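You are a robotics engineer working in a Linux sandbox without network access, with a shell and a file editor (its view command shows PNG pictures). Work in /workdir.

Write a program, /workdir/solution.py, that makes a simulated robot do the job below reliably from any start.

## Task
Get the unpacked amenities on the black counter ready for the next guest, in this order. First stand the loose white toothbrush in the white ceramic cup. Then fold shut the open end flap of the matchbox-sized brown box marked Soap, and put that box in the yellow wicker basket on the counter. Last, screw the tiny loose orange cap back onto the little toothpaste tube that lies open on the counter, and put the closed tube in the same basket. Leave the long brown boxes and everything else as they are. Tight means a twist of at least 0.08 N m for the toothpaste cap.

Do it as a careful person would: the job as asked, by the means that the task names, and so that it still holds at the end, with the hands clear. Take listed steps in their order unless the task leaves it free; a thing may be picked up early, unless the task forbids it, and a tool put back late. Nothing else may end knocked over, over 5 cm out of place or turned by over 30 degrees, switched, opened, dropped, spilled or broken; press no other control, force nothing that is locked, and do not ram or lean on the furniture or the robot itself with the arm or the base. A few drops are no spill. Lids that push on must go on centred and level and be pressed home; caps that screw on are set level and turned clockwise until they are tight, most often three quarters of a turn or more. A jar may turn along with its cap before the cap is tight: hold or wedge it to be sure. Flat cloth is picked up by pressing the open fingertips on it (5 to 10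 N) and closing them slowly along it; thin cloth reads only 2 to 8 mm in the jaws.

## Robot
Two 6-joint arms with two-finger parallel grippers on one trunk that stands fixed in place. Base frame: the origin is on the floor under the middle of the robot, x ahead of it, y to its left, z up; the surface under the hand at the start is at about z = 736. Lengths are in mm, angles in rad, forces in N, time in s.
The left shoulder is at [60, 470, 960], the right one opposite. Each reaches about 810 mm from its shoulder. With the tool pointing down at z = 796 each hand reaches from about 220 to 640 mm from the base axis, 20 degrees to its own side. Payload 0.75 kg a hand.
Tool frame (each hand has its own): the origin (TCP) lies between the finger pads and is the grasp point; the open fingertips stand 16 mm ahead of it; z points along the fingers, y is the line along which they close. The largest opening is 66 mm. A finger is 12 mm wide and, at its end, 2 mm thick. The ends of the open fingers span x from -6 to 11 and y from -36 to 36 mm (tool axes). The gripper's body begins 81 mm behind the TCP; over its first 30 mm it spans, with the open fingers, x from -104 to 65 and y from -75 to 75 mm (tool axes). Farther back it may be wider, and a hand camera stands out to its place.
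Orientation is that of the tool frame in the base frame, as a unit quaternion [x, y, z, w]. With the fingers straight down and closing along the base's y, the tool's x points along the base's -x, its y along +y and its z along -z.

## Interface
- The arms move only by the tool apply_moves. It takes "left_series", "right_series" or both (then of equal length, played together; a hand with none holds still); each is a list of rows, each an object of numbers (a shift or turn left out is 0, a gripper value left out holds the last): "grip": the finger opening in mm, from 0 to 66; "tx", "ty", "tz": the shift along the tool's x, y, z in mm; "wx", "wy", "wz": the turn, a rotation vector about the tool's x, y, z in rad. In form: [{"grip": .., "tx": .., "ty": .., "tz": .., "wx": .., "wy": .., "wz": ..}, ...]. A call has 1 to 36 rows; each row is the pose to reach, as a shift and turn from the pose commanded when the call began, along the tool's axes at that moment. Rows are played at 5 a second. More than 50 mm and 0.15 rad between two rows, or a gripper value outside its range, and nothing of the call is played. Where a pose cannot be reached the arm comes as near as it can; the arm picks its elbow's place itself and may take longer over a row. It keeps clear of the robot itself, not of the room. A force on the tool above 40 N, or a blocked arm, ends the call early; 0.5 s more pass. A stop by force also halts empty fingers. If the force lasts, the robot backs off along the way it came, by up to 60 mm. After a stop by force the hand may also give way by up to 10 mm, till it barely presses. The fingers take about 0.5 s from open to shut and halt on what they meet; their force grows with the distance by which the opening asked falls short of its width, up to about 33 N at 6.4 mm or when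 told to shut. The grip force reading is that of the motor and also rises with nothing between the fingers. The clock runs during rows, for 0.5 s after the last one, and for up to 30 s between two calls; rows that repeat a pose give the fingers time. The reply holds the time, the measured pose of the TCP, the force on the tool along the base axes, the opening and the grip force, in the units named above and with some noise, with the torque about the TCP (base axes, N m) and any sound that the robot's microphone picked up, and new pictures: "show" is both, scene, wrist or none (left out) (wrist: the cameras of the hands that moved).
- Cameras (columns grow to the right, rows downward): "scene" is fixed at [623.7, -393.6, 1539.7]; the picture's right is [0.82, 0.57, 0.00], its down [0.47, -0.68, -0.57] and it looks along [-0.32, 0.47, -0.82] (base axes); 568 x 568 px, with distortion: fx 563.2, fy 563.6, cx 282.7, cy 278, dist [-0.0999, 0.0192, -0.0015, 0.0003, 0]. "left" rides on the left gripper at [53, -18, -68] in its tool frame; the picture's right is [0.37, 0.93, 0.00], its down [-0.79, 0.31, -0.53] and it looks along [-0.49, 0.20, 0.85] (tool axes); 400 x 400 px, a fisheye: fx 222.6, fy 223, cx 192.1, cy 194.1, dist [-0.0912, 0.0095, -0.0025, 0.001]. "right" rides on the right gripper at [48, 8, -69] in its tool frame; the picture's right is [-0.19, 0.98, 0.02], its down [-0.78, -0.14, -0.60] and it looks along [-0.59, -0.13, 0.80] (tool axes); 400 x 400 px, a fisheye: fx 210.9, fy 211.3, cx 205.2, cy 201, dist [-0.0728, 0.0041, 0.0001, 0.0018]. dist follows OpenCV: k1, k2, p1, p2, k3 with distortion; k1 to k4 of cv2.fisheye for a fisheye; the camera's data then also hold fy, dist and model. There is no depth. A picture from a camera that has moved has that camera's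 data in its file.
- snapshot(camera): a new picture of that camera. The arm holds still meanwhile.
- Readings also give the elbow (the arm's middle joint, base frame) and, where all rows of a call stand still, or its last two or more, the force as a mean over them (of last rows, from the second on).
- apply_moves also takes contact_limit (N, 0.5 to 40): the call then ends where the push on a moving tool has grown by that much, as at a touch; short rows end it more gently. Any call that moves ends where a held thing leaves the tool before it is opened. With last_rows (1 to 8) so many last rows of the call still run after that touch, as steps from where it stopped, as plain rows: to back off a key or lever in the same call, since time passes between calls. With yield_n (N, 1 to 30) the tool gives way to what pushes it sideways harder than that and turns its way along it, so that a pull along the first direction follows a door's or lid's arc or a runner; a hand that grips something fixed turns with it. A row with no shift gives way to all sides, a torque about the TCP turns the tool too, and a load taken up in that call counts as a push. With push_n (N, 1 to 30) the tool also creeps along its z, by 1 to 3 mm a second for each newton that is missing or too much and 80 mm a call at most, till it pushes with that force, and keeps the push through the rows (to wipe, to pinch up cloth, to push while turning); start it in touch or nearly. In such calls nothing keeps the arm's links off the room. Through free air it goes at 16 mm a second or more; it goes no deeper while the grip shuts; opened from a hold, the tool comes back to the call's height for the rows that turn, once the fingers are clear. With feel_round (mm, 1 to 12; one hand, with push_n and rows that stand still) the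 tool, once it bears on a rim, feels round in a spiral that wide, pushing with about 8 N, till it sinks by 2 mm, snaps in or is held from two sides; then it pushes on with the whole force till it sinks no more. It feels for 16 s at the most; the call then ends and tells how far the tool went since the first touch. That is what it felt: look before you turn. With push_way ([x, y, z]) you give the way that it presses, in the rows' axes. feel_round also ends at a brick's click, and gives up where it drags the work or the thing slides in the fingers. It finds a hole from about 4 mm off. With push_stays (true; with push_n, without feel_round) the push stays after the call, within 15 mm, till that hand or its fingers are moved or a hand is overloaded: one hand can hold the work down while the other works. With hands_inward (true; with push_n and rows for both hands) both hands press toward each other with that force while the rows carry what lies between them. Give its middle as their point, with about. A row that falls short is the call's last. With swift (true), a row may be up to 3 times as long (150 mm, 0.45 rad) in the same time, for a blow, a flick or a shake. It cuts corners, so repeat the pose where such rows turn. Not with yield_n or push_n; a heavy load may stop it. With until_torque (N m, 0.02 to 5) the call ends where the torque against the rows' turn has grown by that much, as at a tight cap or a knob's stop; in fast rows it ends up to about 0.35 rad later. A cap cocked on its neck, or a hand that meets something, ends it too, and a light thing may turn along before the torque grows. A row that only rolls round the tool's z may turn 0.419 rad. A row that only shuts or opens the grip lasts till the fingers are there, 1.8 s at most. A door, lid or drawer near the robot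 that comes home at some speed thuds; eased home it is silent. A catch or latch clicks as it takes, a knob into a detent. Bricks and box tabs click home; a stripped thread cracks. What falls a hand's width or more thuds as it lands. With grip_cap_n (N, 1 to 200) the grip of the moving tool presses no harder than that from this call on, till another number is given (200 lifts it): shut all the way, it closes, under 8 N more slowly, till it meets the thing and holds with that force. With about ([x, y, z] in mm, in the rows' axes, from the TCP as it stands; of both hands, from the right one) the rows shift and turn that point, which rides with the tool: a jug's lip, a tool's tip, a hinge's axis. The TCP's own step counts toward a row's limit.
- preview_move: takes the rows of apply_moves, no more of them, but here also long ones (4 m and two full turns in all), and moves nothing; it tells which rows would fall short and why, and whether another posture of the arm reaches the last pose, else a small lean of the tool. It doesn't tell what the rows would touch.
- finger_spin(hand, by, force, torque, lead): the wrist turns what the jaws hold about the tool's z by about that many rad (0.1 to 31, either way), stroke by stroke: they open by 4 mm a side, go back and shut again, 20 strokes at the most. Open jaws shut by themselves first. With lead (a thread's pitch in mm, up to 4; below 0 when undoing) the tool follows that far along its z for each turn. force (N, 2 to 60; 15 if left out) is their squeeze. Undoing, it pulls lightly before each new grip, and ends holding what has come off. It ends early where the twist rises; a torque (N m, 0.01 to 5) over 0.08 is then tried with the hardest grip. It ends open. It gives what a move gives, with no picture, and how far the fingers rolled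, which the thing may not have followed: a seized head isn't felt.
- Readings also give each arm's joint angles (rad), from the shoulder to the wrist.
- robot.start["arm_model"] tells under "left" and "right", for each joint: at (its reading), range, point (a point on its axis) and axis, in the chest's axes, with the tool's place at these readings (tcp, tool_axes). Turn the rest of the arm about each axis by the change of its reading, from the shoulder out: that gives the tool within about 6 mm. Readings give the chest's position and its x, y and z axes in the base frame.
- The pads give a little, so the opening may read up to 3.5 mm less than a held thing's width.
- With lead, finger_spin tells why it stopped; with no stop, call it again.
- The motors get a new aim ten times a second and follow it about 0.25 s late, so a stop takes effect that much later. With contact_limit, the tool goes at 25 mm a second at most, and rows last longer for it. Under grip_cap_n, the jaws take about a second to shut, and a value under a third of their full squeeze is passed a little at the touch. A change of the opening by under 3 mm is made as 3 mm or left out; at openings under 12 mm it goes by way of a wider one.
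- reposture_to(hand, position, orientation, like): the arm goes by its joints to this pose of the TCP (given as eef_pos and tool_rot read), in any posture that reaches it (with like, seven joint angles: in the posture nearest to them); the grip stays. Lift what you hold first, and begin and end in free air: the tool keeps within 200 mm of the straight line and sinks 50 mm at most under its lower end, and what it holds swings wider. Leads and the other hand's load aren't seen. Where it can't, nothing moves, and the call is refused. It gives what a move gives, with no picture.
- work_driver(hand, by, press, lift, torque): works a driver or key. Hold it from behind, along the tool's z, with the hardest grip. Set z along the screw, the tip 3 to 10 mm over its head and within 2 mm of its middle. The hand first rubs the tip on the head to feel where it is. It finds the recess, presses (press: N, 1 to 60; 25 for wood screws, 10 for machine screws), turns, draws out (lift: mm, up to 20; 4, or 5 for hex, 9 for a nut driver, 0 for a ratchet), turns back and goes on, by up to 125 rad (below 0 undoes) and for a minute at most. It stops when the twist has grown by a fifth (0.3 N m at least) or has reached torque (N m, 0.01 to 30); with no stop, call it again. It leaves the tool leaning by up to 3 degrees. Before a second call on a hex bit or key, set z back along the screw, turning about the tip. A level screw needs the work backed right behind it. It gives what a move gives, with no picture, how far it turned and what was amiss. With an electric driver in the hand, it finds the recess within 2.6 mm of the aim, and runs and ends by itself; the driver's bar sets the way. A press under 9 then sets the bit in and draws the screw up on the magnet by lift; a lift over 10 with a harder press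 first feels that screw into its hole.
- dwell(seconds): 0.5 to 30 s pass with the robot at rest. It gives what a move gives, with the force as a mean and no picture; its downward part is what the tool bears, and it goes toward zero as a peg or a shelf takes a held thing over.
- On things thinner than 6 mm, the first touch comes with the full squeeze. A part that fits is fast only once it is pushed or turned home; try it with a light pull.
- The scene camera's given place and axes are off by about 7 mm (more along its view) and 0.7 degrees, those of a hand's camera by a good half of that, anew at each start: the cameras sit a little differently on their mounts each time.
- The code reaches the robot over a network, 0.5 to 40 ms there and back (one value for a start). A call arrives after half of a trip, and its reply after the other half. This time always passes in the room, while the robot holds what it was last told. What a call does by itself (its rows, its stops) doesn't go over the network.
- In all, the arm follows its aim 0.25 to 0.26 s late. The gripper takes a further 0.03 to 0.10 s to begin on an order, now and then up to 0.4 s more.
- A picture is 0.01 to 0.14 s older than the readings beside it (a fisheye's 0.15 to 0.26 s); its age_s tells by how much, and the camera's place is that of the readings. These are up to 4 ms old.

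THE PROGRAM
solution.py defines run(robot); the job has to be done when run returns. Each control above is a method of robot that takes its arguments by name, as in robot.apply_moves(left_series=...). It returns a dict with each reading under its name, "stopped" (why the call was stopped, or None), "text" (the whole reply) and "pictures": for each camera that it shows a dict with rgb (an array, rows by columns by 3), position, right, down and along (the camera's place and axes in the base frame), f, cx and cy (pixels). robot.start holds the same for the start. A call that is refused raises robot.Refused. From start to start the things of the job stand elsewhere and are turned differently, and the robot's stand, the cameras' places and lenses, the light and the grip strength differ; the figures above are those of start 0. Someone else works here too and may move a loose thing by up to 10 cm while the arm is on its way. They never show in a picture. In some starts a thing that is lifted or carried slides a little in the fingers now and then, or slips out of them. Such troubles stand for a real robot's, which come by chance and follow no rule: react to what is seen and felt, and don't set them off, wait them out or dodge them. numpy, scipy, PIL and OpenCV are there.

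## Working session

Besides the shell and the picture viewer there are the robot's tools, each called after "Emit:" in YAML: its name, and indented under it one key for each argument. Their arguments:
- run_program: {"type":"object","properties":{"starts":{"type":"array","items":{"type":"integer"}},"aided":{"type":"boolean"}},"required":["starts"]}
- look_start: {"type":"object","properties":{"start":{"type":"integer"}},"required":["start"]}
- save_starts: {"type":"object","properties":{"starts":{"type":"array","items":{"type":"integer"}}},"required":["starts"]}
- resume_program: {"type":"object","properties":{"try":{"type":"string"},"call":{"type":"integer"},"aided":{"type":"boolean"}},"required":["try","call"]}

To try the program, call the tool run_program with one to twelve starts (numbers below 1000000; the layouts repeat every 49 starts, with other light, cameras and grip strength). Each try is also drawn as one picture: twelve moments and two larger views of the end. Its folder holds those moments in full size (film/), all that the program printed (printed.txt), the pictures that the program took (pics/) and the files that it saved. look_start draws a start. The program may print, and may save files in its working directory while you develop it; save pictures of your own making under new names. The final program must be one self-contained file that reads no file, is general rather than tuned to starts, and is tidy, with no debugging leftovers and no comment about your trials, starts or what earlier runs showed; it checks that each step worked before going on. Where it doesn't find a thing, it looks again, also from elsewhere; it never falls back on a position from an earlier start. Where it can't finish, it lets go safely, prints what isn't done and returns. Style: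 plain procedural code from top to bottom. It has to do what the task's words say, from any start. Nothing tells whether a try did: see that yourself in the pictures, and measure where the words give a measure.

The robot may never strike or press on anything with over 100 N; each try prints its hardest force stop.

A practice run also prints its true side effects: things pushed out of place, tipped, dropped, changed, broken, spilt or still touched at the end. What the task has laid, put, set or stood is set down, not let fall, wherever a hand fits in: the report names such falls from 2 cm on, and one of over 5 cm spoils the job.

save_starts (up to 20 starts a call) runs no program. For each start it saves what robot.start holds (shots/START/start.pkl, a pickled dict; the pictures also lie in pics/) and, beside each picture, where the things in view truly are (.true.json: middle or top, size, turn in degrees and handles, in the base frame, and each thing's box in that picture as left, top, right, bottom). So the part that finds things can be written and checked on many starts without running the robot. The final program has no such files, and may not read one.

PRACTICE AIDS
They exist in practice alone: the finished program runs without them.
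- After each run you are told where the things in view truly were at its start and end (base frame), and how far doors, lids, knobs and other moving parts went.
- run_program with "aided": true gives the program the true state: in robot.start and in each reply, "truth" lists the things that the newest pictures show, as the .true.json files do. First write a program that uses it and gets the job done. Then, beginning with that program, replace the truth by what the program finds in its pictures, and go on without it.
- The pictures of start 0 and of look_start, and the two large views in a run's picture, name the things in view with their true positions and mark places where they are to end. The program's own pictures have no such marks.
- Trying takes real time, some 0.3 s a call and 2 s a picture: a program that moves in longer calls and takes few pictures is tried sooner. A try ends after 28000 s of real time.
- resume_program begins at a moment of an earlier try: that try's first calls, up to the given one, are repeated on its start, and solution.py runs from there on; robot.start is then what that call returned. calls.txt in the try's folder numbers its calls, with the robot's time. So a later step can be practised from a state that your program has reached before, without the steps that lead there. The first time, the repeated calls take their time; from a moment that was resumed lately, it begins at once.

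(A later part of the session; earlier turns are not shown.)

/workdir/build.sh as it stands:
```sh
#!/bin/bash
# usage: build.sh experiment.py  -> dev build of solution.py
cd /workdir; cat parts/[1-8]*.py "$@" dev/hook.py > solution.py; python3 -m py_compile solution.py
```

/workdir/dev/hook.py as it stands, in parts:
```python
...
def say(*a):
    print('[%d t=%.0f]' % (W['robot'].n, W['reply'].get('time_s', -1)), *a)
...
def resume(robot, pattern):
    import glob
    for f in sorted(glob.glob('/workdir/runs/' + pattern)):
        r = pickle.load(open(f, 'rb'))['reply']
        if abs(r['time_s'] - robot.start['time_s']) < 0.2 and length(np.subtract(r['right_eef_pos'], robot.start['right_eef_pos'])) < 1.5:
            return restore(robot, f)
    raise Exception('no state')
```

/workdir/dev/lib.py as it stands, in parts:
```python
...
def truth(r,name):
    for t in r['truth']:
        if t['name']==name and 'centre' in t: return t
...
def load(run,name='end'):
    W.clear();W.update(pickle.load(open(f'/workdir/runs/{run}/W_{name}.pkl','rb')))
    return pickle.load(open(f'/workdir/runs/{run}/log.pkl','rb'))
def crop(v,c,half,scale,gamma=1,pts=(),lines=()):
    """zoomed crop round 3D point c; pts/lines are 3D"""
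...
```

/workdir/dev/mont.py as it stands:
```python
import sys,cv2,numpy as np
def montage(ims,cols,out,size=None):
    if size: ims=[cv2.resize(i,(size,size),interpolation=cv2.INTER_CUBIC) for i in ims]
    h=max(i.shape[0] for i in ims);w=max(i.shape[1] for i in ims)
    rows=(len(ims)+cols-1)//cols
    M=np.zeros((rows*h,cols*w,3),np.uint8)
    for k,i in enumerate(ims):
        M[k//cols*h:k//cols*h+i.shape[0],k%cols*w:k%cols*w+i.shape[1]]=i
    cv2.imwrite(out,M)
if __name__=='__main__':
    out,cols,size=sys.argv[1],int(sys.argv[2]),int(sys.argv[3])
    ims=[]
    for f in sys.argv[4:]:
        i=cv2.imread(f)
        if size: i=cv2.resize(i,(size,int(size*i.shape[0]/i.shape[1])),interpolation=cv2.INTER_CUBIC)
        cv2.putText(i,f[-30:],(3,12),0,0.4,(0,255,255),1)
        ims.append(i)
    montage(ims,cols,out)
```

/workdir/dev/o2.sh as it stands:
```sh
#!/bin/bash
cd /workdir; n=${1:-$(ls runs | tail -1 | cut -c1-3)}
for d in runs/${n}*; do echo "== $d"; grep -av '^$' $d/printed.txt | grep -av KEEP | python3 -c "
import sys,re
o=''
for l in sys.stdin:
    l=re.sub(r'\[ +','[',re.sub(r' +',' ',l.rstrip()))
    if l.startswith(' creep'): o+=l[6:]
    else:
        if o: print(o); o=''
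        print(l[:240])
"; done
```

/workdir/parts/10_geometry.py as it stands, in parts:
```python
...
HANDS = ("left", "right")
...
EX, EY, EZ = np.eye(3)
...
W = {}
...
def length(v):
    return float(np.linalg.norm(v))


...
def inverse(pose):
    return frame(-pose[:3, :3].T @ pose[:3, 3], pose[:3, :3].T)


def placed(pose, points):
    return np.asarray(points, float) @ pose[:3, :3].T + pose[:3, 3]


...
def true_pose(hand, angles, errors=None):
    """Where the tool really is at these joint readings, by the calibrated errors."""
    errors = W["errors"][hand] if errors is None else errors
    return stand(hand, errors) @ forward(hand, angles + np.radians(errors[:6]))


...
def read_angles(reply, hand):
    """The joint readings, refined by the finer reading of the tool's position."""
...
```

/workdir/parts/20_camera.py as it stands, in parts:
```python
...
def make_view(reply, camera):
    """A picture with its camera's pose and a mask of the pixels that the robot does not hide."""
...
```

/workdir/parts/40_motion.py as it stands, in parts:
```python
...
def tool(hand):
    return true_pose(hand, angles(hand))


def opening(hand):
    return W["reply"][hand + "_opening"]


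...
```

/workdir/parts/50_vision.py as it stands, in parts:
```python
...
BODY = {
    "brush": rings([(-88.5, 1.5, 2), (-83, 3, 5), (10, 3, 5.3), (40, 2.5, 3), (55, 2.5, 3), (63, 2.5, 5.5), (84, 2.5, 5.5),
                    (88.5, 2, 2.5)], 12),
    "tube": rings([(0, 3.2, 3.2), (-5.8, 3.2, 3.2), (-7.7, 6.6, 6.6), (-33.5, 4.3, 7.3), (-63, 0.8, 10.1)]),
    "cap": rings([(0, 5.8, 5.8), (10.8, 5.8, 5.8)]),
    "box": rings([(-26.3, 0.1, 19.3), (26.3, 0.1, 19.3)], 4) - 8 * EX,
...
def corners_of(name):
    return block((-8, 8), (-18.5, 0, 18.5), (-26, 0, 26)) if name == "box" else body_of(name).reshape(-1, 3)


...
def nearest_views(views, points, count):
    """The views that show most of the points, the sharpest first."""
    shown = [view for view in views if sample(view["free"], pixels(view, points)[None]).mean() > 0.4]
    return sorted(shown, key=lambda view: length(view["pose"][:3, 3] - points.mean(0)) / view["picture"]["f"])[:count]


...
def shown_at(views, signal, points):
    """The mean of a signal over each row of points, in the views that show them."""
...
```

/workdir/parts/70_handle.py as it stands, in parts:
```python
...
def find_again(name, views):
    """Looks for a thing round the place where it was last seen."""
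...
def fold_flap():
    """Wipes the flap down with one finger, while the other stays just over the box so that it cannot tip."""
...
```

Emit:
run_program:
  starts: [5,10,12,13,15,16]
  aided: true

```text
start 5: the program ran to its end; ended at 147 s after 54 calls; force stops 0; side effects: soap tipped; soap box is still touched; soap box flap is still touched; picture: runs/037_start5/film.png
truly, at the start (base frame, mm): toothbrush middle [479.0, -102.0, 741.0], turned -177.0 degrees; toothbrush cup top [621.0, -127.0, 740.0], turned -97.0 degrees; right end flap middle [361.0, 164.0, 757.0], turned to 146.8 degrees (shut 0.0, open 165.0); soap box middle [355.0, 194.0, 742.0], turned -80.0 degrees; counter basket middle [553.0, 89.0, 769.0], turned 19.0 degrees; toothpaste tube middle [393.0, 2.0, 741.0], turned 4.0 degrees; toothpaste cap middle [353.0, -25.0, 740.0], turned -75.0 degrees; toothbrush cup middle [621.0, -127.0, 784.0], turned -97.0 degrees; shampoo bottle cap middle [631.0, 284.0, 802.0], turned -96.0 degrees; small shampoo bottle middle [631.0, 284.0, 770.0], turned -96.0 degrees; small steel bin middle [593.0, -353.0, 826.0], turned -126.0 degrees; body wash bottle cap middle [641.0, 364.0, 802.0], turned -114.0 degrees; lotion bottle cap middle [607.0, 431.0, 802.0], turned -58.0 degrees; small body wash bottle middle [641.0, 364.0, 770.0], turned -114.0 degrees; small lotion bottle middle [607.0, 431.0, 770.0], turned -58.0 degrees; top drawer middle [459.0, -240.0, 594.0], slid to 0.0 (shut 0.0, open 380.0)
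truly, at the end (base frame, mm): toothbrush middle [631.0, -116.0, 820.0], turned 43.0 degrees; toothbrush cup top [621.0, -127.0, 740.0], turned -97.0 degrees; right end flap middle [362.0, 160.0, 740.0], turned to 165.0 degrees (shut 0.0, open 165.0); soap box middle [360.0, 180.0, 766.0], turned -81.0 degrees; counter basket middle [553.0, 89.0, 769.0], turned 19.0 degrees; toothpaste tube middle [393.0, 2.0, 741.0], turned 4.0 degrees; left end flap middle [359.0, 184.0, 791.0], turned to -0.0 degrees (shut 0.0, open 165.0); toothpaste cap middle [353.0, -25.0, 740.0], turned -75.0 degrees; small shampoo bottle middle [631.0, 284.0, 770.0], turned -96.0 degrees; shampoo bottle cap middle [631.0, 284.0, 802.0], turned -96.0 degrees; small body wash bottle middle [641.0, 364.0, 770.0], turned -114.0 degrees; body wash bottle cap middle [641.0, 364.0, 802.0], turned -114.0 degrees; small lotion bottle middle [607.0, 431.0, 770.0], turned -58.0 degrees; lotion bottle cap middle [607.0, 431.0, 802.0], turned -58.0 degrees; small steel bin middle [593.0, -353.0, 826.0], turned -126.0 degrees; right cabinet door middle [235.0, 212.0, 390.0], turned to 0.0 degrees (shut 0.0, open 100.0)
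truly, parts that move: right end flap turns from 0 (shut) to 165 (open) degrees: 146.8 at the start, 120.9 to 165 on the way, 165 at the end; top drawer slides from 0 (shut) to 380 (open) mm: 0 at the start, 0 to 0 on the way, 0 at the end; right end flap turns from 0 (shut) to 165 (open) degrees: 146.8 at the start, 146.8 to 146.8 on the way, 146.8 at the end; right end flap turns from 0 (shut) to 165 (open) degrees: -0 at the start, -0 to -0 on the way, -0 at the end; left end flap turns from 0 (shut) to 165 (open) degrees: -0 at the start, -0 to -0 on the way, -0 at the end; left end flap turns from 0 (shut) to 165 (open) degrees: -0 at the start, -0 to -0 on the way, -0 at the end; left end flap turns from 0 (shut) to 165 (open) degrees: -0 at the start, -0 to -0 on the way, -0 at the end; spray bottle trigger turns from 0 (shut) to 20 (open) degrees: -0 at the start, -0 to -0 on the way, -0 at the end

start 10: the program ran to its end; ended at 223 s after 82 calls; force stops 0; side effects: soap tipped; soap box is still touched; soap box flap is still touched; picture: runs/037_start10/film.png
truly, at the start (base frame, mm): toothbrush middle [471.0, -219.0, 744.0], turned 151.0 degrees; toothbrush cup top [631.0, -248.0, 744.0], turned -71.0 degrees; right end flap middle [391.0, 88.0, 762.0], turned to 150.7 degrees (shut 0.0, open 165.0); soap box middle [399.0, 118.0, 746.0], turned -105.0 degrees; counter basket middle [570.0, -8.0, 773.0], turned 19.0 degrees; toothpaste tube middle [414.0, -90.0, 744.0], turned 1.0 degrees; toothpaste cap middle [378.0, -111.0, 743.0], turned -105.0 degrees; shampoo bottle cap middle [666.0, 182.0, 806.0], turned -59.0 degrees; body wash bottle cap middle [663.0, 251.0, 806.0], turned -126.0 degrees; small shampoo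 bottle middle [666.0, 182.0, 774.0], turned -59.0 degrees; small body wash bottle middle [663.0, 251.0, 774.0], turned -126.0 degrees
truly, at the end (base frame, mm): toothbrush middle [570.0, -187.0, 743.0], turned 10.0 degrees; toothbrush cup top [653.0, -248.0, 744.0], turned -74.0 degrees; right end flap middle [389.0, 81.0, 744.0], turned to 165.0 degrees (shut 0.0, open 165.0); soap box middle [395.0, 99.0, 770.0], turned -107.0 degrees; counter basket middle [570.0, -8.0, 773.0], turned 19.0 degrees; toothpaste tube middle [414.0, -90.0, 744.0], turned 1.0 degrees; left end flap middle [396.0, 102.0, 795.0], turned to -0.0 degrees (shut 0.0, open 165.0); toothpaste cap middle [378.0, -111.0, 743.0], turned -105.0 degrees; small shampoo bottle middle [666.0, 182.0, 774.0], turned -59.0 degrees; shampoo bottle cap middle [666.0, 182.0, 806.0], turned -59.0 degrees; small body wash bottle middle [663.0, 251.0, 774.0], turned -126.0 degrees; body wash bottle cap middle [663.0, 251.0, 806.0], turned -126.0 degrees; small lotion bottle middle [670.0, 326.0, 774.0], turned -65.0 degrees; lotion bottle cap middle [670.0, 326.0, 806.0], turned -65.0 degrees; right cabinet door middle [268.0, 127.0, 393.0], turned to 0.0 degrees (shut 0.0, open 100.0); toothbrush cup middle [653.0, -248.0, 788.0], turned -74.0 degrees
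truly, parts that move: right end flap turns from 0 (shut) to 165 (open) degrees: 150.7 at the start, 128.8 to 165 on the way, 165 at the end; right end flap turns from 0 (shut) to 165 (open) degrees: 150.7 at the start, 150.7 to 150.7 on the way, 150.7 at the end; left end flap turns from 0 (shut) to 165 (open) degrees: -0 at the start, -0 to -0 on the way, -0 at the end; right end flap turns from 0 (shut) to 165 (open) degrees: -0 at the start, -0 to -0 on the way, -0 at the end; left end flap turns from 0 (shut) to 165 (open) degrees: -0 at the start, -0 to -0 on the way, -0 at the end; left end flap turns from 0 (shut) to 165 (open) degrees: -0 at the start, -0 to -0 on the way, -0 at the end; top drawer slides from 0 (shut) to 380 (open) mm: 0 at the start, 0 to 0 on the way, 0 at the end; right cabinet door turns from 0 (shut) to 100 (open) degrees: 0 at the start, 0 to 0 on the way, 0 at the end

start 12: the program ran to its end; ended at 306 s after 143 calls; force stops 0; side effects: toothpaste is still touched; toothpaste/cap is still touched; picture: runs/037_start12/film.png
truly, at the start (base frame, mm): toothbrush middle [467.0, -112.0, 747.0], turned 100.0 degrees; toothbrush cup top [627.0, -225.0, 747.0], turned -84.0 degrees; right end flap middle [386.0, 103.0, 763.0], turned to 141.7 degrees (shut 0.0, open 165.0); soap box middle [379.0, 134.0, 749.0], turned -78.0 degrees; counter basket middle [595.0, 19.0, 776.0], turned -92.0 degrees; toothpaste tube middle [404.0, -79.0, 747.0], turned 3.0 degrees; toothpaste cap middle [375.0, -114.0, 746.0], turned -49.0 degrees; shampoo bottle cap middle [650.0, 212.0, 809.0], turned -83.0 degrees; toothbrush cup middle [627.0, -225.0, 791.0], turned -84.0 degrees; body wash bottle cap middle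 [649.0, 275.0, 809.0], turned -22.0 degrees; lotion bottle cap middle [633.0, 324.0, 809.0], turned -80.0 degrees; small shampoo bottle middle [650.0, 212.0, 777.0], turned -83.0 degrees; small body wash bottle middle [649.0, 275.0, 777.0], turned -22.0 degrees; small lotion bottle middle [633.0, 324.0, 777.0], turned -80.0 degrees
truly, at the end (base frame, mm): toothbrush middle [640.0, -217.0, 826.0], turned 34.0 degrees; toothbrush cup top [627.0, -225.0, 747.0], turned -84.0 degrees; soap box middle [619.0, 34.0, 756.0], turned 60.0 degrees; counter basket middle [595.0, 19.0, 776.0], turned -92.0 degrees; toothpaste tube middle [354.0, 59.0, 842.0], turned 0.0 degrees; toothpaste cap middle [354.0, 28.0, 858.0], turned 88.0 degrees; left end flap middle [606.0, 12.0, 755.0], turned to -0.0 degrees (shut 0.0, open 165.0); shampoo bottle cap middle [650.0, 212.0, 809.0], turned -83.0 degrees; small shampoo bottle middle [650.0, 212.0, 777.0], turned -83.0 degrees; body wash bottle cap middle [649.0, 275.0, 809.0], turned -22.0 degrees; small body wash bottle middle [649.0, 275.0, 777.0], turned -22.0 degrees; toothbrush cup middle [627.0, -225.0, 791.0], turned -84.0 degrees; lotion bottle cap middle [633.0, 324.0, 809.0], turned -80.0 degrees; small lotion bottle middle [633.0, 324.0, 777.0], turned -80.0 degrees; left end flap middle [713.0, -140.0, 746.0], turned to -0.0 degrees (shut 0.0, open 165.0)
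truly, parts that move: right end flap turns from 0 (shut) to 165 (open) degrees: 141.7 at the start, -0 to 141.7 on the way, -0 at the end; left end flap turns from 0 (shut) to 165 (open) degrees: -0 at the start, -0 to -0 on the way, -0 at the end; left end flap turns from 0 (shut) to 165 (open) degrees: -0 at the start, -0 to -0 on the way, -0 at the end; left end flap turns from 0 (shut) to 165 (open) degrees: -0 at the start, -0 to -0 on the way, -0 at the end; spray bottle trigger turns from 0 (shut) to 20 (open) degrees: -0 at the start, -0 to -0 on the way, -0 at the end; right cabinet door turns from 0 (shut) to 100 (open) degrees: 0 at the start, 0 to 0 on the way, 0 at the end; right end flap turns from 0 (shut) to 165 (open) degrees: -0 at the start, -0 to -0 on the way, -0 at the end; left end flap turns from 0 (shut) to 165 (open) degrees: -0 at the start, -0 to -0 on the way, -0 at the end

start 13: the program ran to its end; ended at 403 s after 212 calls; force stops 0; side effects: none; picture: runs/037_start13/film.png
truly, at the start (base frame, mm): toothbrush middle [313.0, -198.0, 748.0], turned 11.0 degrees; toothbrush cup top [534.0, -247.0, 748.0], turned -86.0 degrees; right end flap middle [313.0, 84.0, 763.0], turned to 129.2 degrees (shut 0.0, open 165.0); soap box middle [323.0, 115.0, 750.0], turned -107.0 degrees; counter basket middle [519.0, -17.0, 777.0], turned 136.0 degrees; toothpaste tube middle [339.0, -97.0, 749.0], turned -1.0 degrees; toothpaste cap middle [307.0, -100.0, 747.0], turned -47.0 degrees; soap bar middle [323.0, 115.0, 749.0], turned -107.0 degrees; toothbrush cup middle [534.0, -247.0, 792.0], turned -86.0 degrees; shampoo bottle cap middle [603.0, 159.0, 810.0], turned -102.0 degrees
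truly, at the end (base frame, mm): toothbrush middle [549.0, -250.0, 828.0], turned -13.0 degrees; toothbrush cup top [534.0, -247.0, 748.0], turned -86.0 degrees; right end flap middle [489.0, -21.0, 756.0], turned to -0.0 degrees (shut 0.0, open 165.0); soap box middle [501.0, 1.0, 757.0], turned -119.0 degrees; counter basket middle [519.0, -17.0, 777.0], turned 136.0 degrees; toothpaste tube middle [509.0, -49.0, 756.0], turned -45.0 degrees; toothbrush cup middle [534.0, -247.0, 792.0], turned -86.0 degrees; lotion bottle cap middle [602.0, 293.0, 810.0], turned -68.0 degrees; shampoo bottle cap middle [603.0, 159.0, 810.0], turned -102.0 degrees; body wash bottle cap middle [620.0, 224.0, 810.0], turned -30.0 degrees; small lotion bottle middle [602.0, 293.0, 778.0], turned -68.0 degrees; small shampoo bottle middle [603.0, 159.0, 778.0], turned -102.0 degrees; small body wash bottle middle [620.0, 224.0, 778.0], turned -30.0 degrees; comb box middle [636.0, -280.0, 747.0], turned 87.0 degrees; right end flap middle [631.0, -376.0, 747.0], turned to -0.0 degrees (shut 0.0, open 165.0)
truly, parts that move: right end flap turns from 0 (shut) to 165 (open) degrees: 129.2 at the start, -0 to 129.2 on the way, -0 at the end; left end flap turns from 0 (shut) to 165 (open) degrees: -0 at the start, -0 to -0 on the way, -0 at the end; right end flap turns from 0 (shut) to 165 (open) degrees: 129.2 at the start, 129.2 to 129.2 on the way, 129.2 at the end; right end flap turns from 0 (shut) to 165 (open) degrees: -0 at the start, -0 to -0 on the way, -0 at the end; left end flap turns from 0 (shut) to 165 (open) degrees: -0 at the start, -0 to -0 on the way, -0 at the end; left end flap turns from 0 (shut) to 165 (open) degrees: -0 at the start, -0 to -0 on the way, -0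 at the end; left end flap turns from 0 (shut) to 165 (open) degrees: -0 at the start, -0 to -0 on the way, -0 at the end; spray bottle trigger turns from 0 (shut) to 20 (open) degrees: -0 at the start, -0 to -0 on the way, -0 at the end

start 15: the program ran to its end; ended at 314 s after 136 calls; force stops 0; side effects: toothpaste is still touched; toothpaste/cap is still touched; picture: runs/037_start15/film.png
truly, at the start (base frame, mm): toothbrush middle [456.0, -202.0, 739.0], turned -137.0 degrees; right end flap middle [384.0, 86.0, 753.0], turned to 122.8 degrees (shut 0.0, open 165.0); soap box middle [391.0, 118.0, 741.0], turned -101.0 degrees; counter basket middle [608.0, -33.0, 768.0], turned -85.0 degrees; toothpaste tube middle [405.0, -88.0, 739.0], turned -3.0 degrees; toothpaste cap middle [365.0, -104.0, 738.0], turned -40.0 degrees; toothbrush cup middle [606.0, -234.0, 783.0], turned -110.0 degrees; shampoo bottle cap middle [677.0, 165.0, 801.0], turned -103.0 degrees; small steel bin middle [569.0, -521.0, 820.0], turned -112.0 degrees; comb box middle [689.0, -276.0, 738.0], turned 85.0 degrees
truly, at the end (base frame, mm): toothbrush middle [622.0, -233.0, 818.0], turned 4.0 degrees; toothbrush cup top [606.0, -234.0, 739.0], turned -110.0 degrees; right end flap middle [605.0, -88.0, 747.0], turned to -0.0 degrees (shut 0.0, open 165.0); soap box middle [598.0, -64.0, 748.0], turned -75.0 degrees; counter basket middle [608.0, -33.0, 768.0], turned -85.0 degrees; toothpaste tube middle [346.0, 57.0, 836.0], turned 1.0 degrees; toothpaste cap middle [346.0, 26.0, 853.0], turned 66.0 degrees; left end flap middle [592.0, -39.0, 747.0], turned to -0.0 degrees (shut 0.0, open 165.0); shampoo bottle cap middle [677.0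, 165.0, 801.0], turned -103.0 degrees; small shampoo bottle middle [677.0, 165.0, 769.0], turned -103.0 degrees; toothbrush cup middle [606.0, -234.0, 783.0], turned -110.0 degrees; body wash bottle cap middle [698.0, 240.0, 801.0], turned -60.0 degrees; small body wash bottle middle [698.0, 240.0, 769.0], turned -60.0 degrees; lotion bottle cap middle [673.0, 309.0, 801.0], turned -115.0 degrees; small lotion bottle middle [673.0, 309.0, 769.0], turned -115.0 degrees
truly, parts that move: right end flap turns from 0 (shut) to 165 (open) degrees: 122.8 at the start, -0 to 122.8 on the way, -0 at the end; right end flap turns from 0 (shut) to 165 (open) degrees: 122.8 at the start, 122.8 to 122.8 on the way, 122.8 at the end; right end flap turns from 0 (shut) to 165 (open) degrees: -0 at the start, -0 to -0 on the way, -0 at the end; left end flap turns from 0 (shut) to 165 (open) degrees: -0 at the start, -0 to -0 on the way, -0 at the end; left end flap turns from 0 (shut) to 165 (open) degrees: -0 at the start, -0 to -0 on the way, -0 at the end; left end flap turns from 0 (shut) to 165 (open) degrees: -0 at the start, -0 to -0 on the way, -0 at the end; top drawer slides from 0 (shut) to 380 (open) mm: 0 at the start, 0 to 0 on the way, 0 at the end; left end flap turns from 0 (shut) to 165 (open) degrees: -0 at the start, -0 to -0 on the way, -0 at the end

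start 16: the program ran to its end; ended at 485 s after 277 calls; force stops 0; side effects: toothpaste is still touched; toothpaste/cap is still touched; picture: runs/037_start16/film.png
truly, at the start (base frame, mm): toothbrush middle [446.0, -121.0, 737.0], turned 157.0 degrees; toothbrush cup top [614.0, -170.0, 737.0], turned -89.0 degrees; right end flap middle [382.0, 138.0, 751.0], turned to 120.9 degrees (shut 0.0, open 165.0); soap box middle [392.0, 170.0, 739.0], turned -109.0 degrees; counter basket middle [614.0, 64.0, 766.0], turned -21.0 degrees; toothpaste tube middle [400.0, -36.0, 738.0], turned 1.0 degrees; toothpaste cap middle [370.0, -50.0, 737.0], turned -71.0 degrees; toothbrush cup middle [614.0, -170.0, 781.0], turned -89.0 degrees
truly, at the end (base frame, mm): toothbrush middle [591.0, -167.0, 837.0], turned 1.0 degrees; toothbrush cup top [618.0, -168.0, 737.0], turned -92.0 degrees; soap box middle [587.0, 76.0, 746.0], turned 76.0 degrees; counter basket middle [614.0, 64.0, 766.0], turned -21.0 degrees; toothpaste tube middle [357.0, 53.0, 835.0], turned 0.0 degrees; toothpaste cap middle [359.0, 15.0, 858.0], turned -176.0 degrees; left end flap middle [581.0, 51.0, 745.0], turned to -0.0 degrees (shut 0.0, open 165.0); toothbrush cup middle [618.0, -168.0, 781.0], turned -92.0 degrees; shampoo bottle cap middle [650.0, 234.0, 799.0], turned -67.0 degrees; small shampoo bottle middle [650.0, 234.0, 767.0], turned -67.0 degrees; left end flap middle [704.0, -115.0, 736.0], turned to -0.0 degrees (shut 0.0, open 165.0); body wash bottle cap middle [677.0, 302.0, 799.0], turned -34.0 degrees; small body wash bottle middle [677.0, 302.0, 767.0], turned -34.0 degrees; comb box middle [702.0, -211.0, 737.0], turned 89.0 degrees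; lotion bottle cap middle [661.0, 377.0, 799.0], turned -84.0 degrees; small lotion bottle middle [661.0, 377.0, 767.0], turned -84.0 degrees
truly, parts that move: right end flap turns from 0 (shut) to 165 (open) degrees: 120.9 at the start, -0 to 120.9 on the way, -0 at the end; left end flap turns from 0 (shut) to 165 (open) degrees: -0 at the start, -0 to -0 on the way, -0 at the end; spray bottle trigger turns from 0 (shut) to 20 (open) degrees: -0 at the start, -0 to -0 on the way, -0 at the end; left end flap turns from 0 (shut) to 165 (open) degrees: -0 at the start, -0 to -0 on the way, -0 at the end; left end flap turns from 0 (shut) to 165 (open) degrees: -0 at the start, -0 to -0 on the way, -0 at the end; left end flap turns from 0 (shut) to 165 (open) degrees: -0 at the start, -0 to -0 on the way, -0 at the end; left end flap turns from 0 (shut) to 165 (open) degrees: -0 at the start, -0 to -0 on the way, -0 at the end; left end flap turns from 0 (shut) to 165 (open) degrees: -0 at the start, -0 to -0 on the way, -0 at the end
```

```bash
cd /workdir && dev/o2.sh | grep -v '^ fit\|^ File\|^ ~\|^ _run\|^Trace\|^calib' | awk '/start16/{s=1} {if(s&&/pushed/)next; print}' | cut -c1-200
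```

```text
== runs/037_start10
 in cup 1.605828
 in cup 2.9483404
 shut_box(); fill_basket('box'); keep('box')
 latch_flap()
 raise Trouble("the flap did not click shut")
<run_path>.Trouble: the flap did not click shut
== runs/037_start12
No close fit of the brush
 in cup 2.9915028
 [57] {'heard': 'click'}
[108 t=268] pushed [0. 0. 0.] [-0.5 -0.8 0.3] q1.0 F13 10.4
[109 t=269] seen [-0.2 -0.9 0.5] q1.0 F13 10.4 d=-0.4 62/62
[122 t=283] pushed [-0.4 0.2 0. ] [-8.8 1.3 1.8] q0.9 F8 10.4
[123 t=284] seen [-8.9 1.6 1.7] q0.9 F7 10.4 d=1.7 62/63
[135 t=297] pushed [0.1 -0.4 0. ] [-0.1 -0.1 -2.3] q0.9 F14 10.4
[136 t=298] seen [0.4 -0.2 -2.3] q0.9 F13 10.4 d=-3.1 62/62
 close_tube(); keep('closed')
 screw_tight()
 tight = stroke()
 excess = max(0.0, excess + twist - TIGHT); T.append('%d%s' % (100 * twist, "'" * (angle < 0.1)))
TypeError: can't multiply sequence by non-int of type 'numpy.bool'
== runs/037_start13
 in cup 3.0
 [49] {'heard': 'click'}
[100 t=232] pushed [0. 0. 0.] [0.3 0.1 -1.8] q0.9 F17 10.5
[101 t=233] seen [0.5 -0.2 -1.9] q0.9 F16 10.5 d=-1.8 62/62
 T -7 7 11 16
[109 t=245] off -2.5 [-1.8 2.1 17. ] q0.8 F-12 26.6 d=-2.6 62/62
 T 11 13 21 14' -1' 15 19' 8' 18' 16' 16' 0' -9' 17 -8' -5 11 14 -3' 14 16' 16' 14' 15' 14' 10' 14' -1' 12'
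[147 t=293] off -4.4 [-5.1 -0.8 18.4] q0.8 F-9 26.2 d=-4.0 63/63
 T 12 -4 16 13' 15' 16' 19' 18' 12' 10' 0' -1' 15 4' 17 -1' 27 3' 26' 26' 6' 23' 10' 11' 17' 5' 10' 17' 20'
[185 t=338] off -5.4 [-2.6 -0.7 15.2] q0.8 F-10 26.2 d=-5.3 63/63
[212 t=403] DONE [0.78 0.45]
== runs/037_start15
 in cup 3.0
 [50] {'heard': 'click'}
[131 t=307] pushed [0. 0. 0.] [0.5 -0.1 -1.5] q0.9 F16 10.5
[132 t=308] seen [0.6 -0.3 -1.4] q0.9 F17 10.5 d=-1.8 62/62
 close_tube(); keep('closed')
 screw_tight()
 tight = stroke()
 excess = max(0.0, excess + twist - TIGHT); T.append('%d%s' % (100 * twist, "'" * (angle < 0.1)))
TypeError: can't multiply sequence by non-int of type 'numpy.bool'
== runs/037_start16
 in cup 1.7137661
 in cup 2.009188
 [73] {'heard': 'click'}
[126 t=320] seen [-0.2 0.1 0.9] q0.8 F13 10.4 d=-0.8 62/62
[137 t=332] seen [-2.1 1.2 1. ] q0.8 F16 10.4 d=0.3 62/61
[148 t=344] seen [-0.4 0. 1.4] q0.8 F15 10.4 d=-0.3 62/60
[159 t=356] seen [-0.4 0.2 0.6] q0.8 F15 10.4 d=-0.4 62/61
[172 t=370] seen [-2.3 0.1 1. ] q0.8 F14 10.4 d=-0.3 62/62
[182 t=381] seen [1.2 -0.3 1.1] q0.8 F16 10.4 d=-0.4 62/61
[192 t=392] seen [-1.3 0.6 1.4] q0.8 F16 10.4 d=0.3 62/60
[204 t=405] seen [-5. 1.2 1.7] q0.8 F7 10.4 d=0.5 62/61
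[214 t=416] seen [1.5 0.5 2.2] q0.8 F16 10.4 d=0.3 62/59
[228 t=430] seen [-3. 1. -4.3] q0.8 F12 10.4 d=-6.1 62/57
[238 t=442] seen [1.7 -2.7 1.9] q0.8 F13 10.4 d=-0.2 62/59
[248 t=453] seen [1.1 1.5 2.4] q0.8 F16 10.4 d=0.3 62/59
[265 t=470] seen [-3. -0.5 -3. ] q0.7 F3 10.4 d=-5.4 62/59
[275 t=482] seen [2.1 -0.9 1.9] q0.8 F14 10.4 d=-0.3 62/58
 close_tube(); keep('closed')
 seat_cap()
 raise Trouble("the cap does not go on the neck")
<run_path>.Trouble: the cap does not go on the neck
== runs/037_start5
 in cup 2.9944215
 shut_box(); fill_basket('box'); keep('box')
 latch_flap()
 raise Trouble("the flap did not click shut")
<run_path>.Trouble: the flap did not click shut
```

```bash
cd /workdir && cat > dev/h.py <<'E'
# h.py run name first last: true pose of a thing per picture call, in the nearest tool's axes
exec(open('/workdir/dev/lib.py').read())
L=load(sys.argv[1]);name=sys.argv[2]
for i,(_,k,r) in enumerate(L):
    t=truth(r,name)
    if t and r['pictures'] and int(sys.argv[3])<=i<=int(sys.argv[4]):
        P={h:true_pose(h,read_angles(r,h)) for h in HANDS};h=min(HANDS,key=lambda h:length(P[h][:3,3]-t['centre']))
        print(i,np.array(t['centre']).astype(int),t['yaw'],t.get('tilt'),h[0],placed(inverse(P[h]),t['centre']).round(0),r[h+'_opening'])
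E
python3 dev/h.py 037_start10 toothbrush 12 60; python3 dev/h.py 037_start16 toothbrush 12 55
```

```text
12 [ 471 -219  744] 151.0 0 r [-35. -66. 307.] 65.9
15 [ 471 -219  744] 151.0 0 r [-3.  0. 83.] 65.9
16 [ 471 -219  744] 151.0 0 r [10.  2. 56.] 65.9
17 [ 471 -219  744] 151.0 0 r [17.  1. 39.] 30.0
25 [ 640 -236  948] 40.0 79 r [29.  3. 20.] 4.8
26 [ 407 -268  946] 60.0 45 r [30.  3. 22.] 4.8
27 [ 320 -131  940] -1.0 45 r [31.  0. 21.] 4.8
28 [ 273 -258  970] 29.0 51 r [30.  2. 22.] 4.8
31 [ 644 -235  945] 39.0 79 r [29.  3. 21.] 4.8
32 [ 409 -265  948] 60.0 45 r [29.  3. 22.] 4.8
33 [ 320 -131  938] 0.0 45 r [31. -0. 21.] 4.8
34 [ 273 -257  968] 29.0 51 r [31.  2. 22.] 4.8
37 [ 639 -237  946] 39.0 79 r [29.  2. 20.] 4.8
38 [ 408 -267  949] 59.0 45 r [29.  4. 22.] 4.8
39 [ 320 -130  937] 0.0 45 r [31. -0. 22.] 4.8
40 [ 273 -255  970] 28.0 51 r [29.  2. 22.] 4.8
43 [ 642 -234  946] 40.0 80 r [29.  3. 20.] 4.8
44 [ 409 -267  947] 59.0 45 r [30.  4. 22.] 4.8
45 [ 320 -127  940] -1.0 45 r [31.  0. 22.] 4.8
46 [ 272 -258  970] 29.0 51 r [30.  2. 22.] 4.8
55 [ 570 -187  743] 10.0 90 r [-129.  -84.  354.] 65.8
56 [ 570 -187  743] 10.0 90 r [-42. -97. 264.] 65.8
57 [ 570 -187  743] 10.0 90 r [-136.  -56.  291.] 65.8
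58 [ 570 -187  743] 10.0 90 r [-133.  -84.  354.] 65.8
60 [ 570 -187  743] 10.0 90 l [-241. -250.   83.] 65.9
12 [ 446 -121  737] 157.0 0 r [-77.  31. 323.] 66.0
15 [ 446 -121  737] 157.0 0 r [ 2. -2. 86.] 66.0
16 [ 446 -121  737] 157.0 0 r [15. -1. 59.] 66.0
17 [ 446 -121  737] 157.0 0 r [23. -1. 42.] 30.0
25 [ 612 -150  944] 85.0 81 r [27. -5. 24.] 4.8
26 [ 415 -268  941] 60.0 46 r [27. -4. 23.] 4.8
27 [ 327 -132  929] 0.0 45 r [24. -1. 26.] 4.8
28 [ 281 -259  962] 29.0 51 r [26. -3. 25.] 4.8
30 [ 630 -168  940] 1.0 81 r [25. -2. 29.] 4.8
31 [ 415 -268  937] 60.0 46 r [29. -5. 26.] 4.8
32 [ 327 -132  927] 0.0 46 r [25. -2. 27.] 4.8
33 [ 281 -259  957] 29.0 53 r [27. -4. 28.] 4.8
35 [ 631 -168  938] 0.0 81 r [26. -2. 30.] 4.8
36 [ 415 -268  936] 60.0 47 r [28. -4. 26.] 4.8
37 [ 327 -133  925] 0.0 47 r [25. -2. 28.] 4.8
38 [ 282 -259  957] 30.0 52 r [26. -4. 28.] 4.8
40 [ 631 -168  938] 0.0 81 r [26. -3. 30.] 4.8
41 [ 416 -268  936] 60.0 47 r [28. -5. 27.] 4.8
42 [ 328 -133  925] 0.0 47 r [25. -1. 28.] 4.8
43 [ 282 -259  955] 30.0 55 r [27. -3. 30.] 4.8
50 [ 591 -167  837] 1.0 0 r [-205.  -74.  273.] 65.9
51 [ 591 -167  837] 1.0 0 r [-105. -108.  176.] 65.9
52 [ 591 -167  837] 1.0 0 r [-191.  -33.  204.] 65.9
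53 [ 591 -167  837] 1.0 0 r [-205.  -77.  273.] 65.9
55 [ 591 -167  837] 1.0 0 r [-205.  -77.  273.] 65.9
```

```bash
cd /workdir && cat > /tmp/t.py <<'E'
exec(open('/workdir/dev/lib.py').read())
ims=[]
for run,i in (('037_start10',25),('037_start16',30),('037_start13',25),('037_start10',58)):
    L=load(run,'brush')
    for c in ('scene','left','right'):
        v=make_view(L[i][2],c)
        v['picture']=dict(v['picture'],rgb=np.where(v['free'][...,None]>0,v['picture']['rgb'],v['picture']['rgb']*[.7,.7,.7]+[0,0,40]).astype(np.uint8))
        p=placed(W['pose']['cup'],EZ*110);d=length(p-v['pose'][:3,3]);half=min(200,130*v['picture']['f']/d)
        ims.append(cv2.resize(crop(v,p,half,82/half,.8,pts=placed(W['pose']['cup'],BODY['cup'][:,::4].reshape(-1,3))),(164,164)))
montage(ims,6,'/tmp/a.png')
E
python3 /tmp/t.py
```

```text
Traceback (most recent call last):
  File "/tmp/t.py", line 6, in <module>
    v=make_view(L[i][2],c)
  File "/workdir/parts/20_camera.py", line 77, in make_view
    picture = reply["pictures"][camera]
              ~~~~~~~~~~~~~~~~~^^^^^^^^
KeyError: 'scene'
```

View /tmp/a.png

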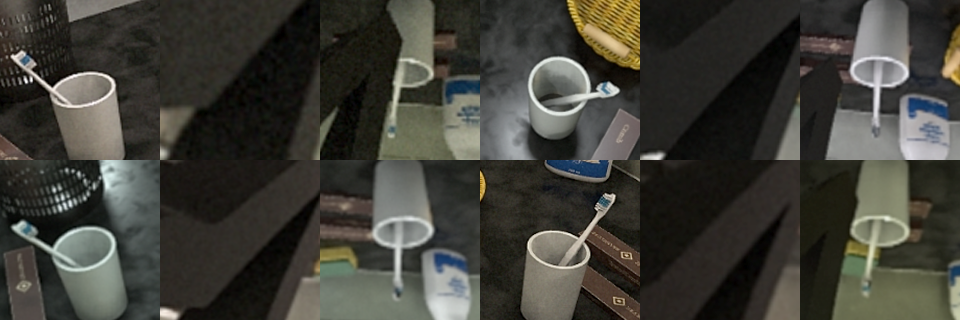

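```bash
cd /workdir && sed -i "s/('037_start13',25)/('037_start13',24)/; s/for c in ('scene','left','right'):/for c in sorted(L[i][2]['pictures']):/" /tmp/t.py && python3 /tmp/t.py
```

```text
(no output)
```

View /tmp/a.png

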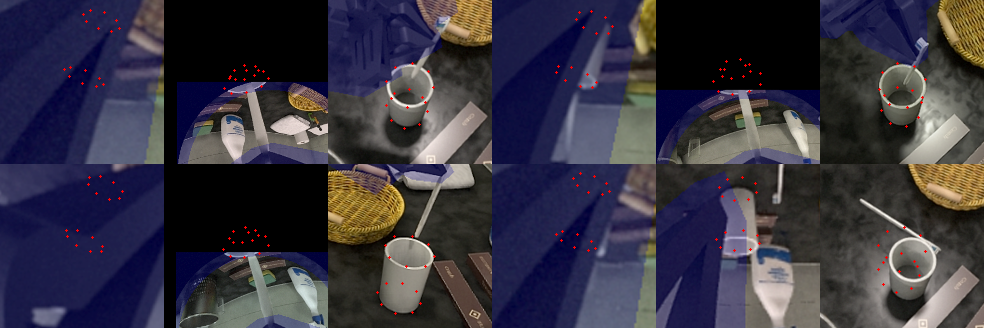

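```bash
cd /workdir && grep -a 'KEEP' runs/037*/printed.txt | sed 's/.printed.txt//;s/runs.//;s/ t=.*KEEP//' | tr '\n' ' '; cat > exp/e29.py <<'E'
def run(robot):
    resume(robot, '037*/W_brush.pkl')
    global slide
    old = slide
    def slide(hand, *c, **k):
        k['show'] = 'both'; old(hand, *c, **k)
        b, f = truth('soap box'), truth('right end flap'); B = inverse(W['pose']['box'])
        tips = placed(B @ tool(hand), [[2.5, s * opening(hand) / 2, 16] for s in (-1, 1)])
        if b: say(hand, 'tips', *[np.round([t[2] - 25.5, -8 - t[0], t[1]], 1) for t in tips], 'box', placed(B, b['centre']).round(0), b.get('tilt'), f and f['now'], 'pitch %.0f' % np.degrees(np.arccos(-tool(hand)[2, 2])))
    fold_flap()
E
./build.sh exp/e29.py
```

```text
037_start10:[12 cal 037_start10:[58 brush 037_start10:[82 end 037_start12:[12 cal 037_start12:[38 brush 037_start12:[70 box 037_start12:[143 end 037_start13:[12 cal 037_start13:[30 brush 037_start13:[59 box 037_start13:[188 closed 037_start13:[212 end 037_start15:[12 cal 037_start15:[31 brush 037_start15:[75 box 037_start15:[136 end 037_start16:[12 cal 037_start16:[53 brush 037_start16:[85 box 037_start16:[277 end 037_start5:[12 cal 037_start5:[32 brush 037_start5:[54 end 
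```

Emit:
resume_program:
  try: "037_start5"
  call: 32
  aided: true

```text
start 5: the program ran to its end; ended at 127 s after 11 calls; force stops 0; side effects: none; picture: runs/038_start5/film.png
truly, at the start (base frame, mm): toothbrush middle [479.0, -102.0, 741.0], turned -177.0 degrees; toothbrush cup top [621.0, -127.0, 740.0], turned -97.0 degrees; right end flap middle [361.0, 164.0, 757.0], turned to 146.8 degrees (shut 0.0, open 165.0); soap box middle [355.0, 194.0, 742.0], turned -80.0 degrees; counter basket middle [553.0, 89.0, 769.0], turned 19.0 degrees; toothpaste tube middle [393.0, 2.0, 741.0], turned 4.0 degrees; toothpaste cap middle [353.0, -25.0, 740.0], turned -75.0 degrees; toothbrush cup middle [621.0, -127.0, 784.0], turned -97.0 degrees; shampoo bottle cap middle [631.0, 284.0, 802.0], turned -96.0 degrees; small shampoo bottle middle [631.0, 284.0, 770.0], turned -96.0 degrees; small steel bin middle [593.0, -353.0, 826.0], turned -126.0 degrees; body wash bottle cap middle [641.0, 364.0, 802.0], turned -114.0 degrees; lotion bottle cap middle [607.0, 431.0, 802.0], turned -58.0 degrees; small body wash bottle middle [641.0, 364.0, 770.0], turned -114.0 degrees; small lotion bottle middle [607.0, 431.0, 770.0], turned -58.0 degrees; top drawer middle [459.0, -240.0, 594.0], slid to 0.0 (shut 0.0, open 380.0)
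truly, at the end (base frame, mm): toothbrush middle [631.0, -116.0, 820.0], turned 43.0 degrees; toothbrush cup top [621.0, -127.0, 740.0], turned -97.0 degrees; right end flap middle [362.0, 154.0, 757.0], turned to 142.6 degrees (shut 0.0, open 165.0); soap box middle [357.0, 185.0, 742.0], turned -80.0 degrees; counter basket middle [553.0, 89.0, 769.0], turned 19.0 degrees; toothpaste tube middle [393.0, 2.0, 741.0], turned 4.0 degrees; soap bar middle [357.0, 185.0, 742.0], turned -80.0 degrees; toothpaste cap middle [353.0, -25.0, 740.0], turned -75.0 degrees; shampoo bottle cap middle [631.0, 284.0, 802.0], turned -96.0 degrees; small shampoo bottle middle [631.0, 284.0, 770.0], turned -96.0 degrees; body wash bottle cap middle [641.0, 364.0, 802.0], turned -114.0 degrees; small body wash bottle middle [641.0, 364.0, 770.0], turned -114.0 degrees; lotion bottle cap middle [607.0, 431.0, 802.0], turned -58.0 degrees; small lotion bottle middle [607.0, 431.0, 770.0], turned -58.0 degrees; small steel bin middle [593.0, -353.0, 826.0], turned -126.0 degrees; toothbrush cup middle [621.0, -127.0, 784.0], turned -97.0 degrees
truly, parts that move: right end flap turns from 0 (shut) to 165 (open) degrees: 146.8 at the start, 142.6 to 146.8 on the way, 142.6 at the end; top drawer slides from 0 (shut) to 380 (open) mm: 0 at the start, 0 to 0 on the way, 0 at the end; right end flap turns from 0 (shut) to 165 (open) degrees: 146.8 at the start, 146.8 to 146.8 on the way, 146.8 at the end; right end flap turns from 0 (shut) to 165 (open) degrees: -0 at the start, -0 to -0 on the way, -0 at the end; left end flap turns from 0 (shut) to 165 (open) degrees: -0 at the start, -0 to -0 on the way, -0 at the end; spray bottle trigger turns from 0 (shut) to 20 (open) degrees: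 -0 at the start, -0 to -0 on the way, -0 at the end; right cabinet door turns from 0 (shut) to 100 (open) degrees: 0 at the start, 0 to 0 on the way, 0 at the end
```

```bash
cd /workdir && dev/o2.sh; cat > /tmp/t.py <<'E'
exec(open('/workdir/dev/lib.py').read())
L=load(sys.argv[1]);ims=[]
for c in (sys.argv[2],'scene'):
  for i in range(int(sys.argv[3]),int(sys.argv[4])):
        v=make_view(L[i][2],c)
        p=placed(W['pose']['box'],[-10,0,10]);d=length(p-v['pose'][:3,3]);half=min(200,45*v['picture']['f']/d)
        ims.append(cv2.resize(crop(v,p,half,82/half,.6),(164,164)))
montage(ims,6,'/tmp/a.png')
E
python3 /tmp/t.py 038_start5 left 5 11
```

```text
== runs/038_start5
[3 t=112] left tips [7.6 36.3 0.9] [-58.5 36.4 1.1] box [1. -3. -2.] 0 146.8 pitch 0
[4 t=113] left tips [8.5 24.2 0.7] [-57.6 24.3 0.9] box [1. -3. -2.] 0 146.8 pitch 0
[5 t=115] left tips [0.8 20.6 -1.2] [-44.6 13.7 -1.4] box [1. -3. -2.] 0 146.8 pitch 9
[6 t=117] left tips [2.5 11.8 -0.3] [-42.7 3.8 -0.4] box [1. -3. -2.] 0 146.8 pitch 10
[7 t=119] left tips [4.2 4.1 -0.5] [-41.5 0.1 -0.5] box [1. -3. 2.] 0 146.2 pitch 5
[8 t=120] left tips [7. 1.7 0.8] [-38.9 2.1 0.6] box [-0. -3. 6.] 0 146.0 pitch 1
[9 t=122] left tips [9.4 -0.6 1.3] [-35.6 5.4 1.4] box [-3. -2. 8.] 8 146.0 pitch 8
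[10 t=124] left tips [9.2 -0.5 1.3] [-34.9 10.1 1.3] box [-2. -2. 8.] 6 146.0 pitch 13
[11 t=127] left tips [6. 33.2 -1.8] [-38.3 45.2 -1.7] box [1. -3. 7.] 0 142.6 pitch 15
```

View /tmp/a.png

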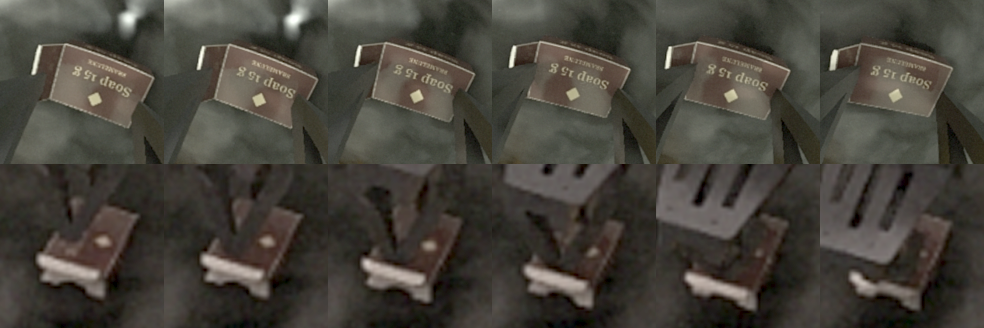

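```bash
cd /workdir && cat > /tmp/t.py <<'E'
exec(open('/workdir/dev/lib.py').read())
import io,contextlib
def prof(pose, views):
    rim = [(0.5, -18), (0.7, -18), (0.9, -18), (0.5, 18), (0.7, 18), (0.9, 18)] + [(1, y) for y in range(-18, 19, 4)]
    A=np.arange(0,166,5)
    flaps = [[(15.5 * out * np.cos(angle) - 8, y, 25.5 + 15.5 * out * np.sin(angle)) for out, y in rim] for angle in np.radians(A)]
    s=shown_at(views, fine_lines, placed(pose, flaps));return A[s.argmax()],s[A>=90].max().round(2),s[A<90].max().round(2)
for run in sorted(os.listdir('runs')):
    if run[:3] not in ('028','037'): continue
    L=load(run,'cal');out=[]
    for i,(_,k,r) in enumerate(L):
        b=truth(r,'soap box');f=truth(r,'right end flap')
        if not(b and f and len(r['pictures'])==3 and f['now']>1):continue
        d=min(length(np.subtract(r[h+'_eef_pos'],b['centre'])) for h in HANDS)
        if d>110: continue
        V=[make_view(r,c) for c in r['pictures']];W['folded']=f['now']<90
        if find_again('box',V): out.append('%d:%s'%(f['now'],' '.join(map(str,prof(W['pose']['box'],nearest_views(V,placed(W['pose']['box'],corners_of('box')),4))))))
    print(run,*out,sep=' | ')
E
python3 /tmp/t.py
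```

```text
028_start14 | 136:5 1.96 2.01 | 25:5 1.0 2.12
028_start3 | 143:145 2.32 1.63 | 143:145 2.31 1.25 | 136:135 2.39 1.31
028_start4 | 146:140 2.35 1.59 | 27:0 0.94 1.9
028_start6 | 111:125 1.72 0.73 | 111:115 2.14 1.82
037_start10 | 150:145 2.53 1.8 | 143:145 2.1 1.42 | 143:140 2.33 1.48
037_start12 | 141:140 2.46 1.75 | 28:0 1.69 1.81
037_start13 | 129:125 2.47 1.49 | 28:0 1.46 2.27
037_start15 | 122:125 2.39 1.79 | 27:5 1.67 2.33
037_start16 | 120:120 2.31 1.79 | 26:15 1.01 1.93
037_start5 | 146:140 2.21 1.67 | 142:135 2.24 1.41
```

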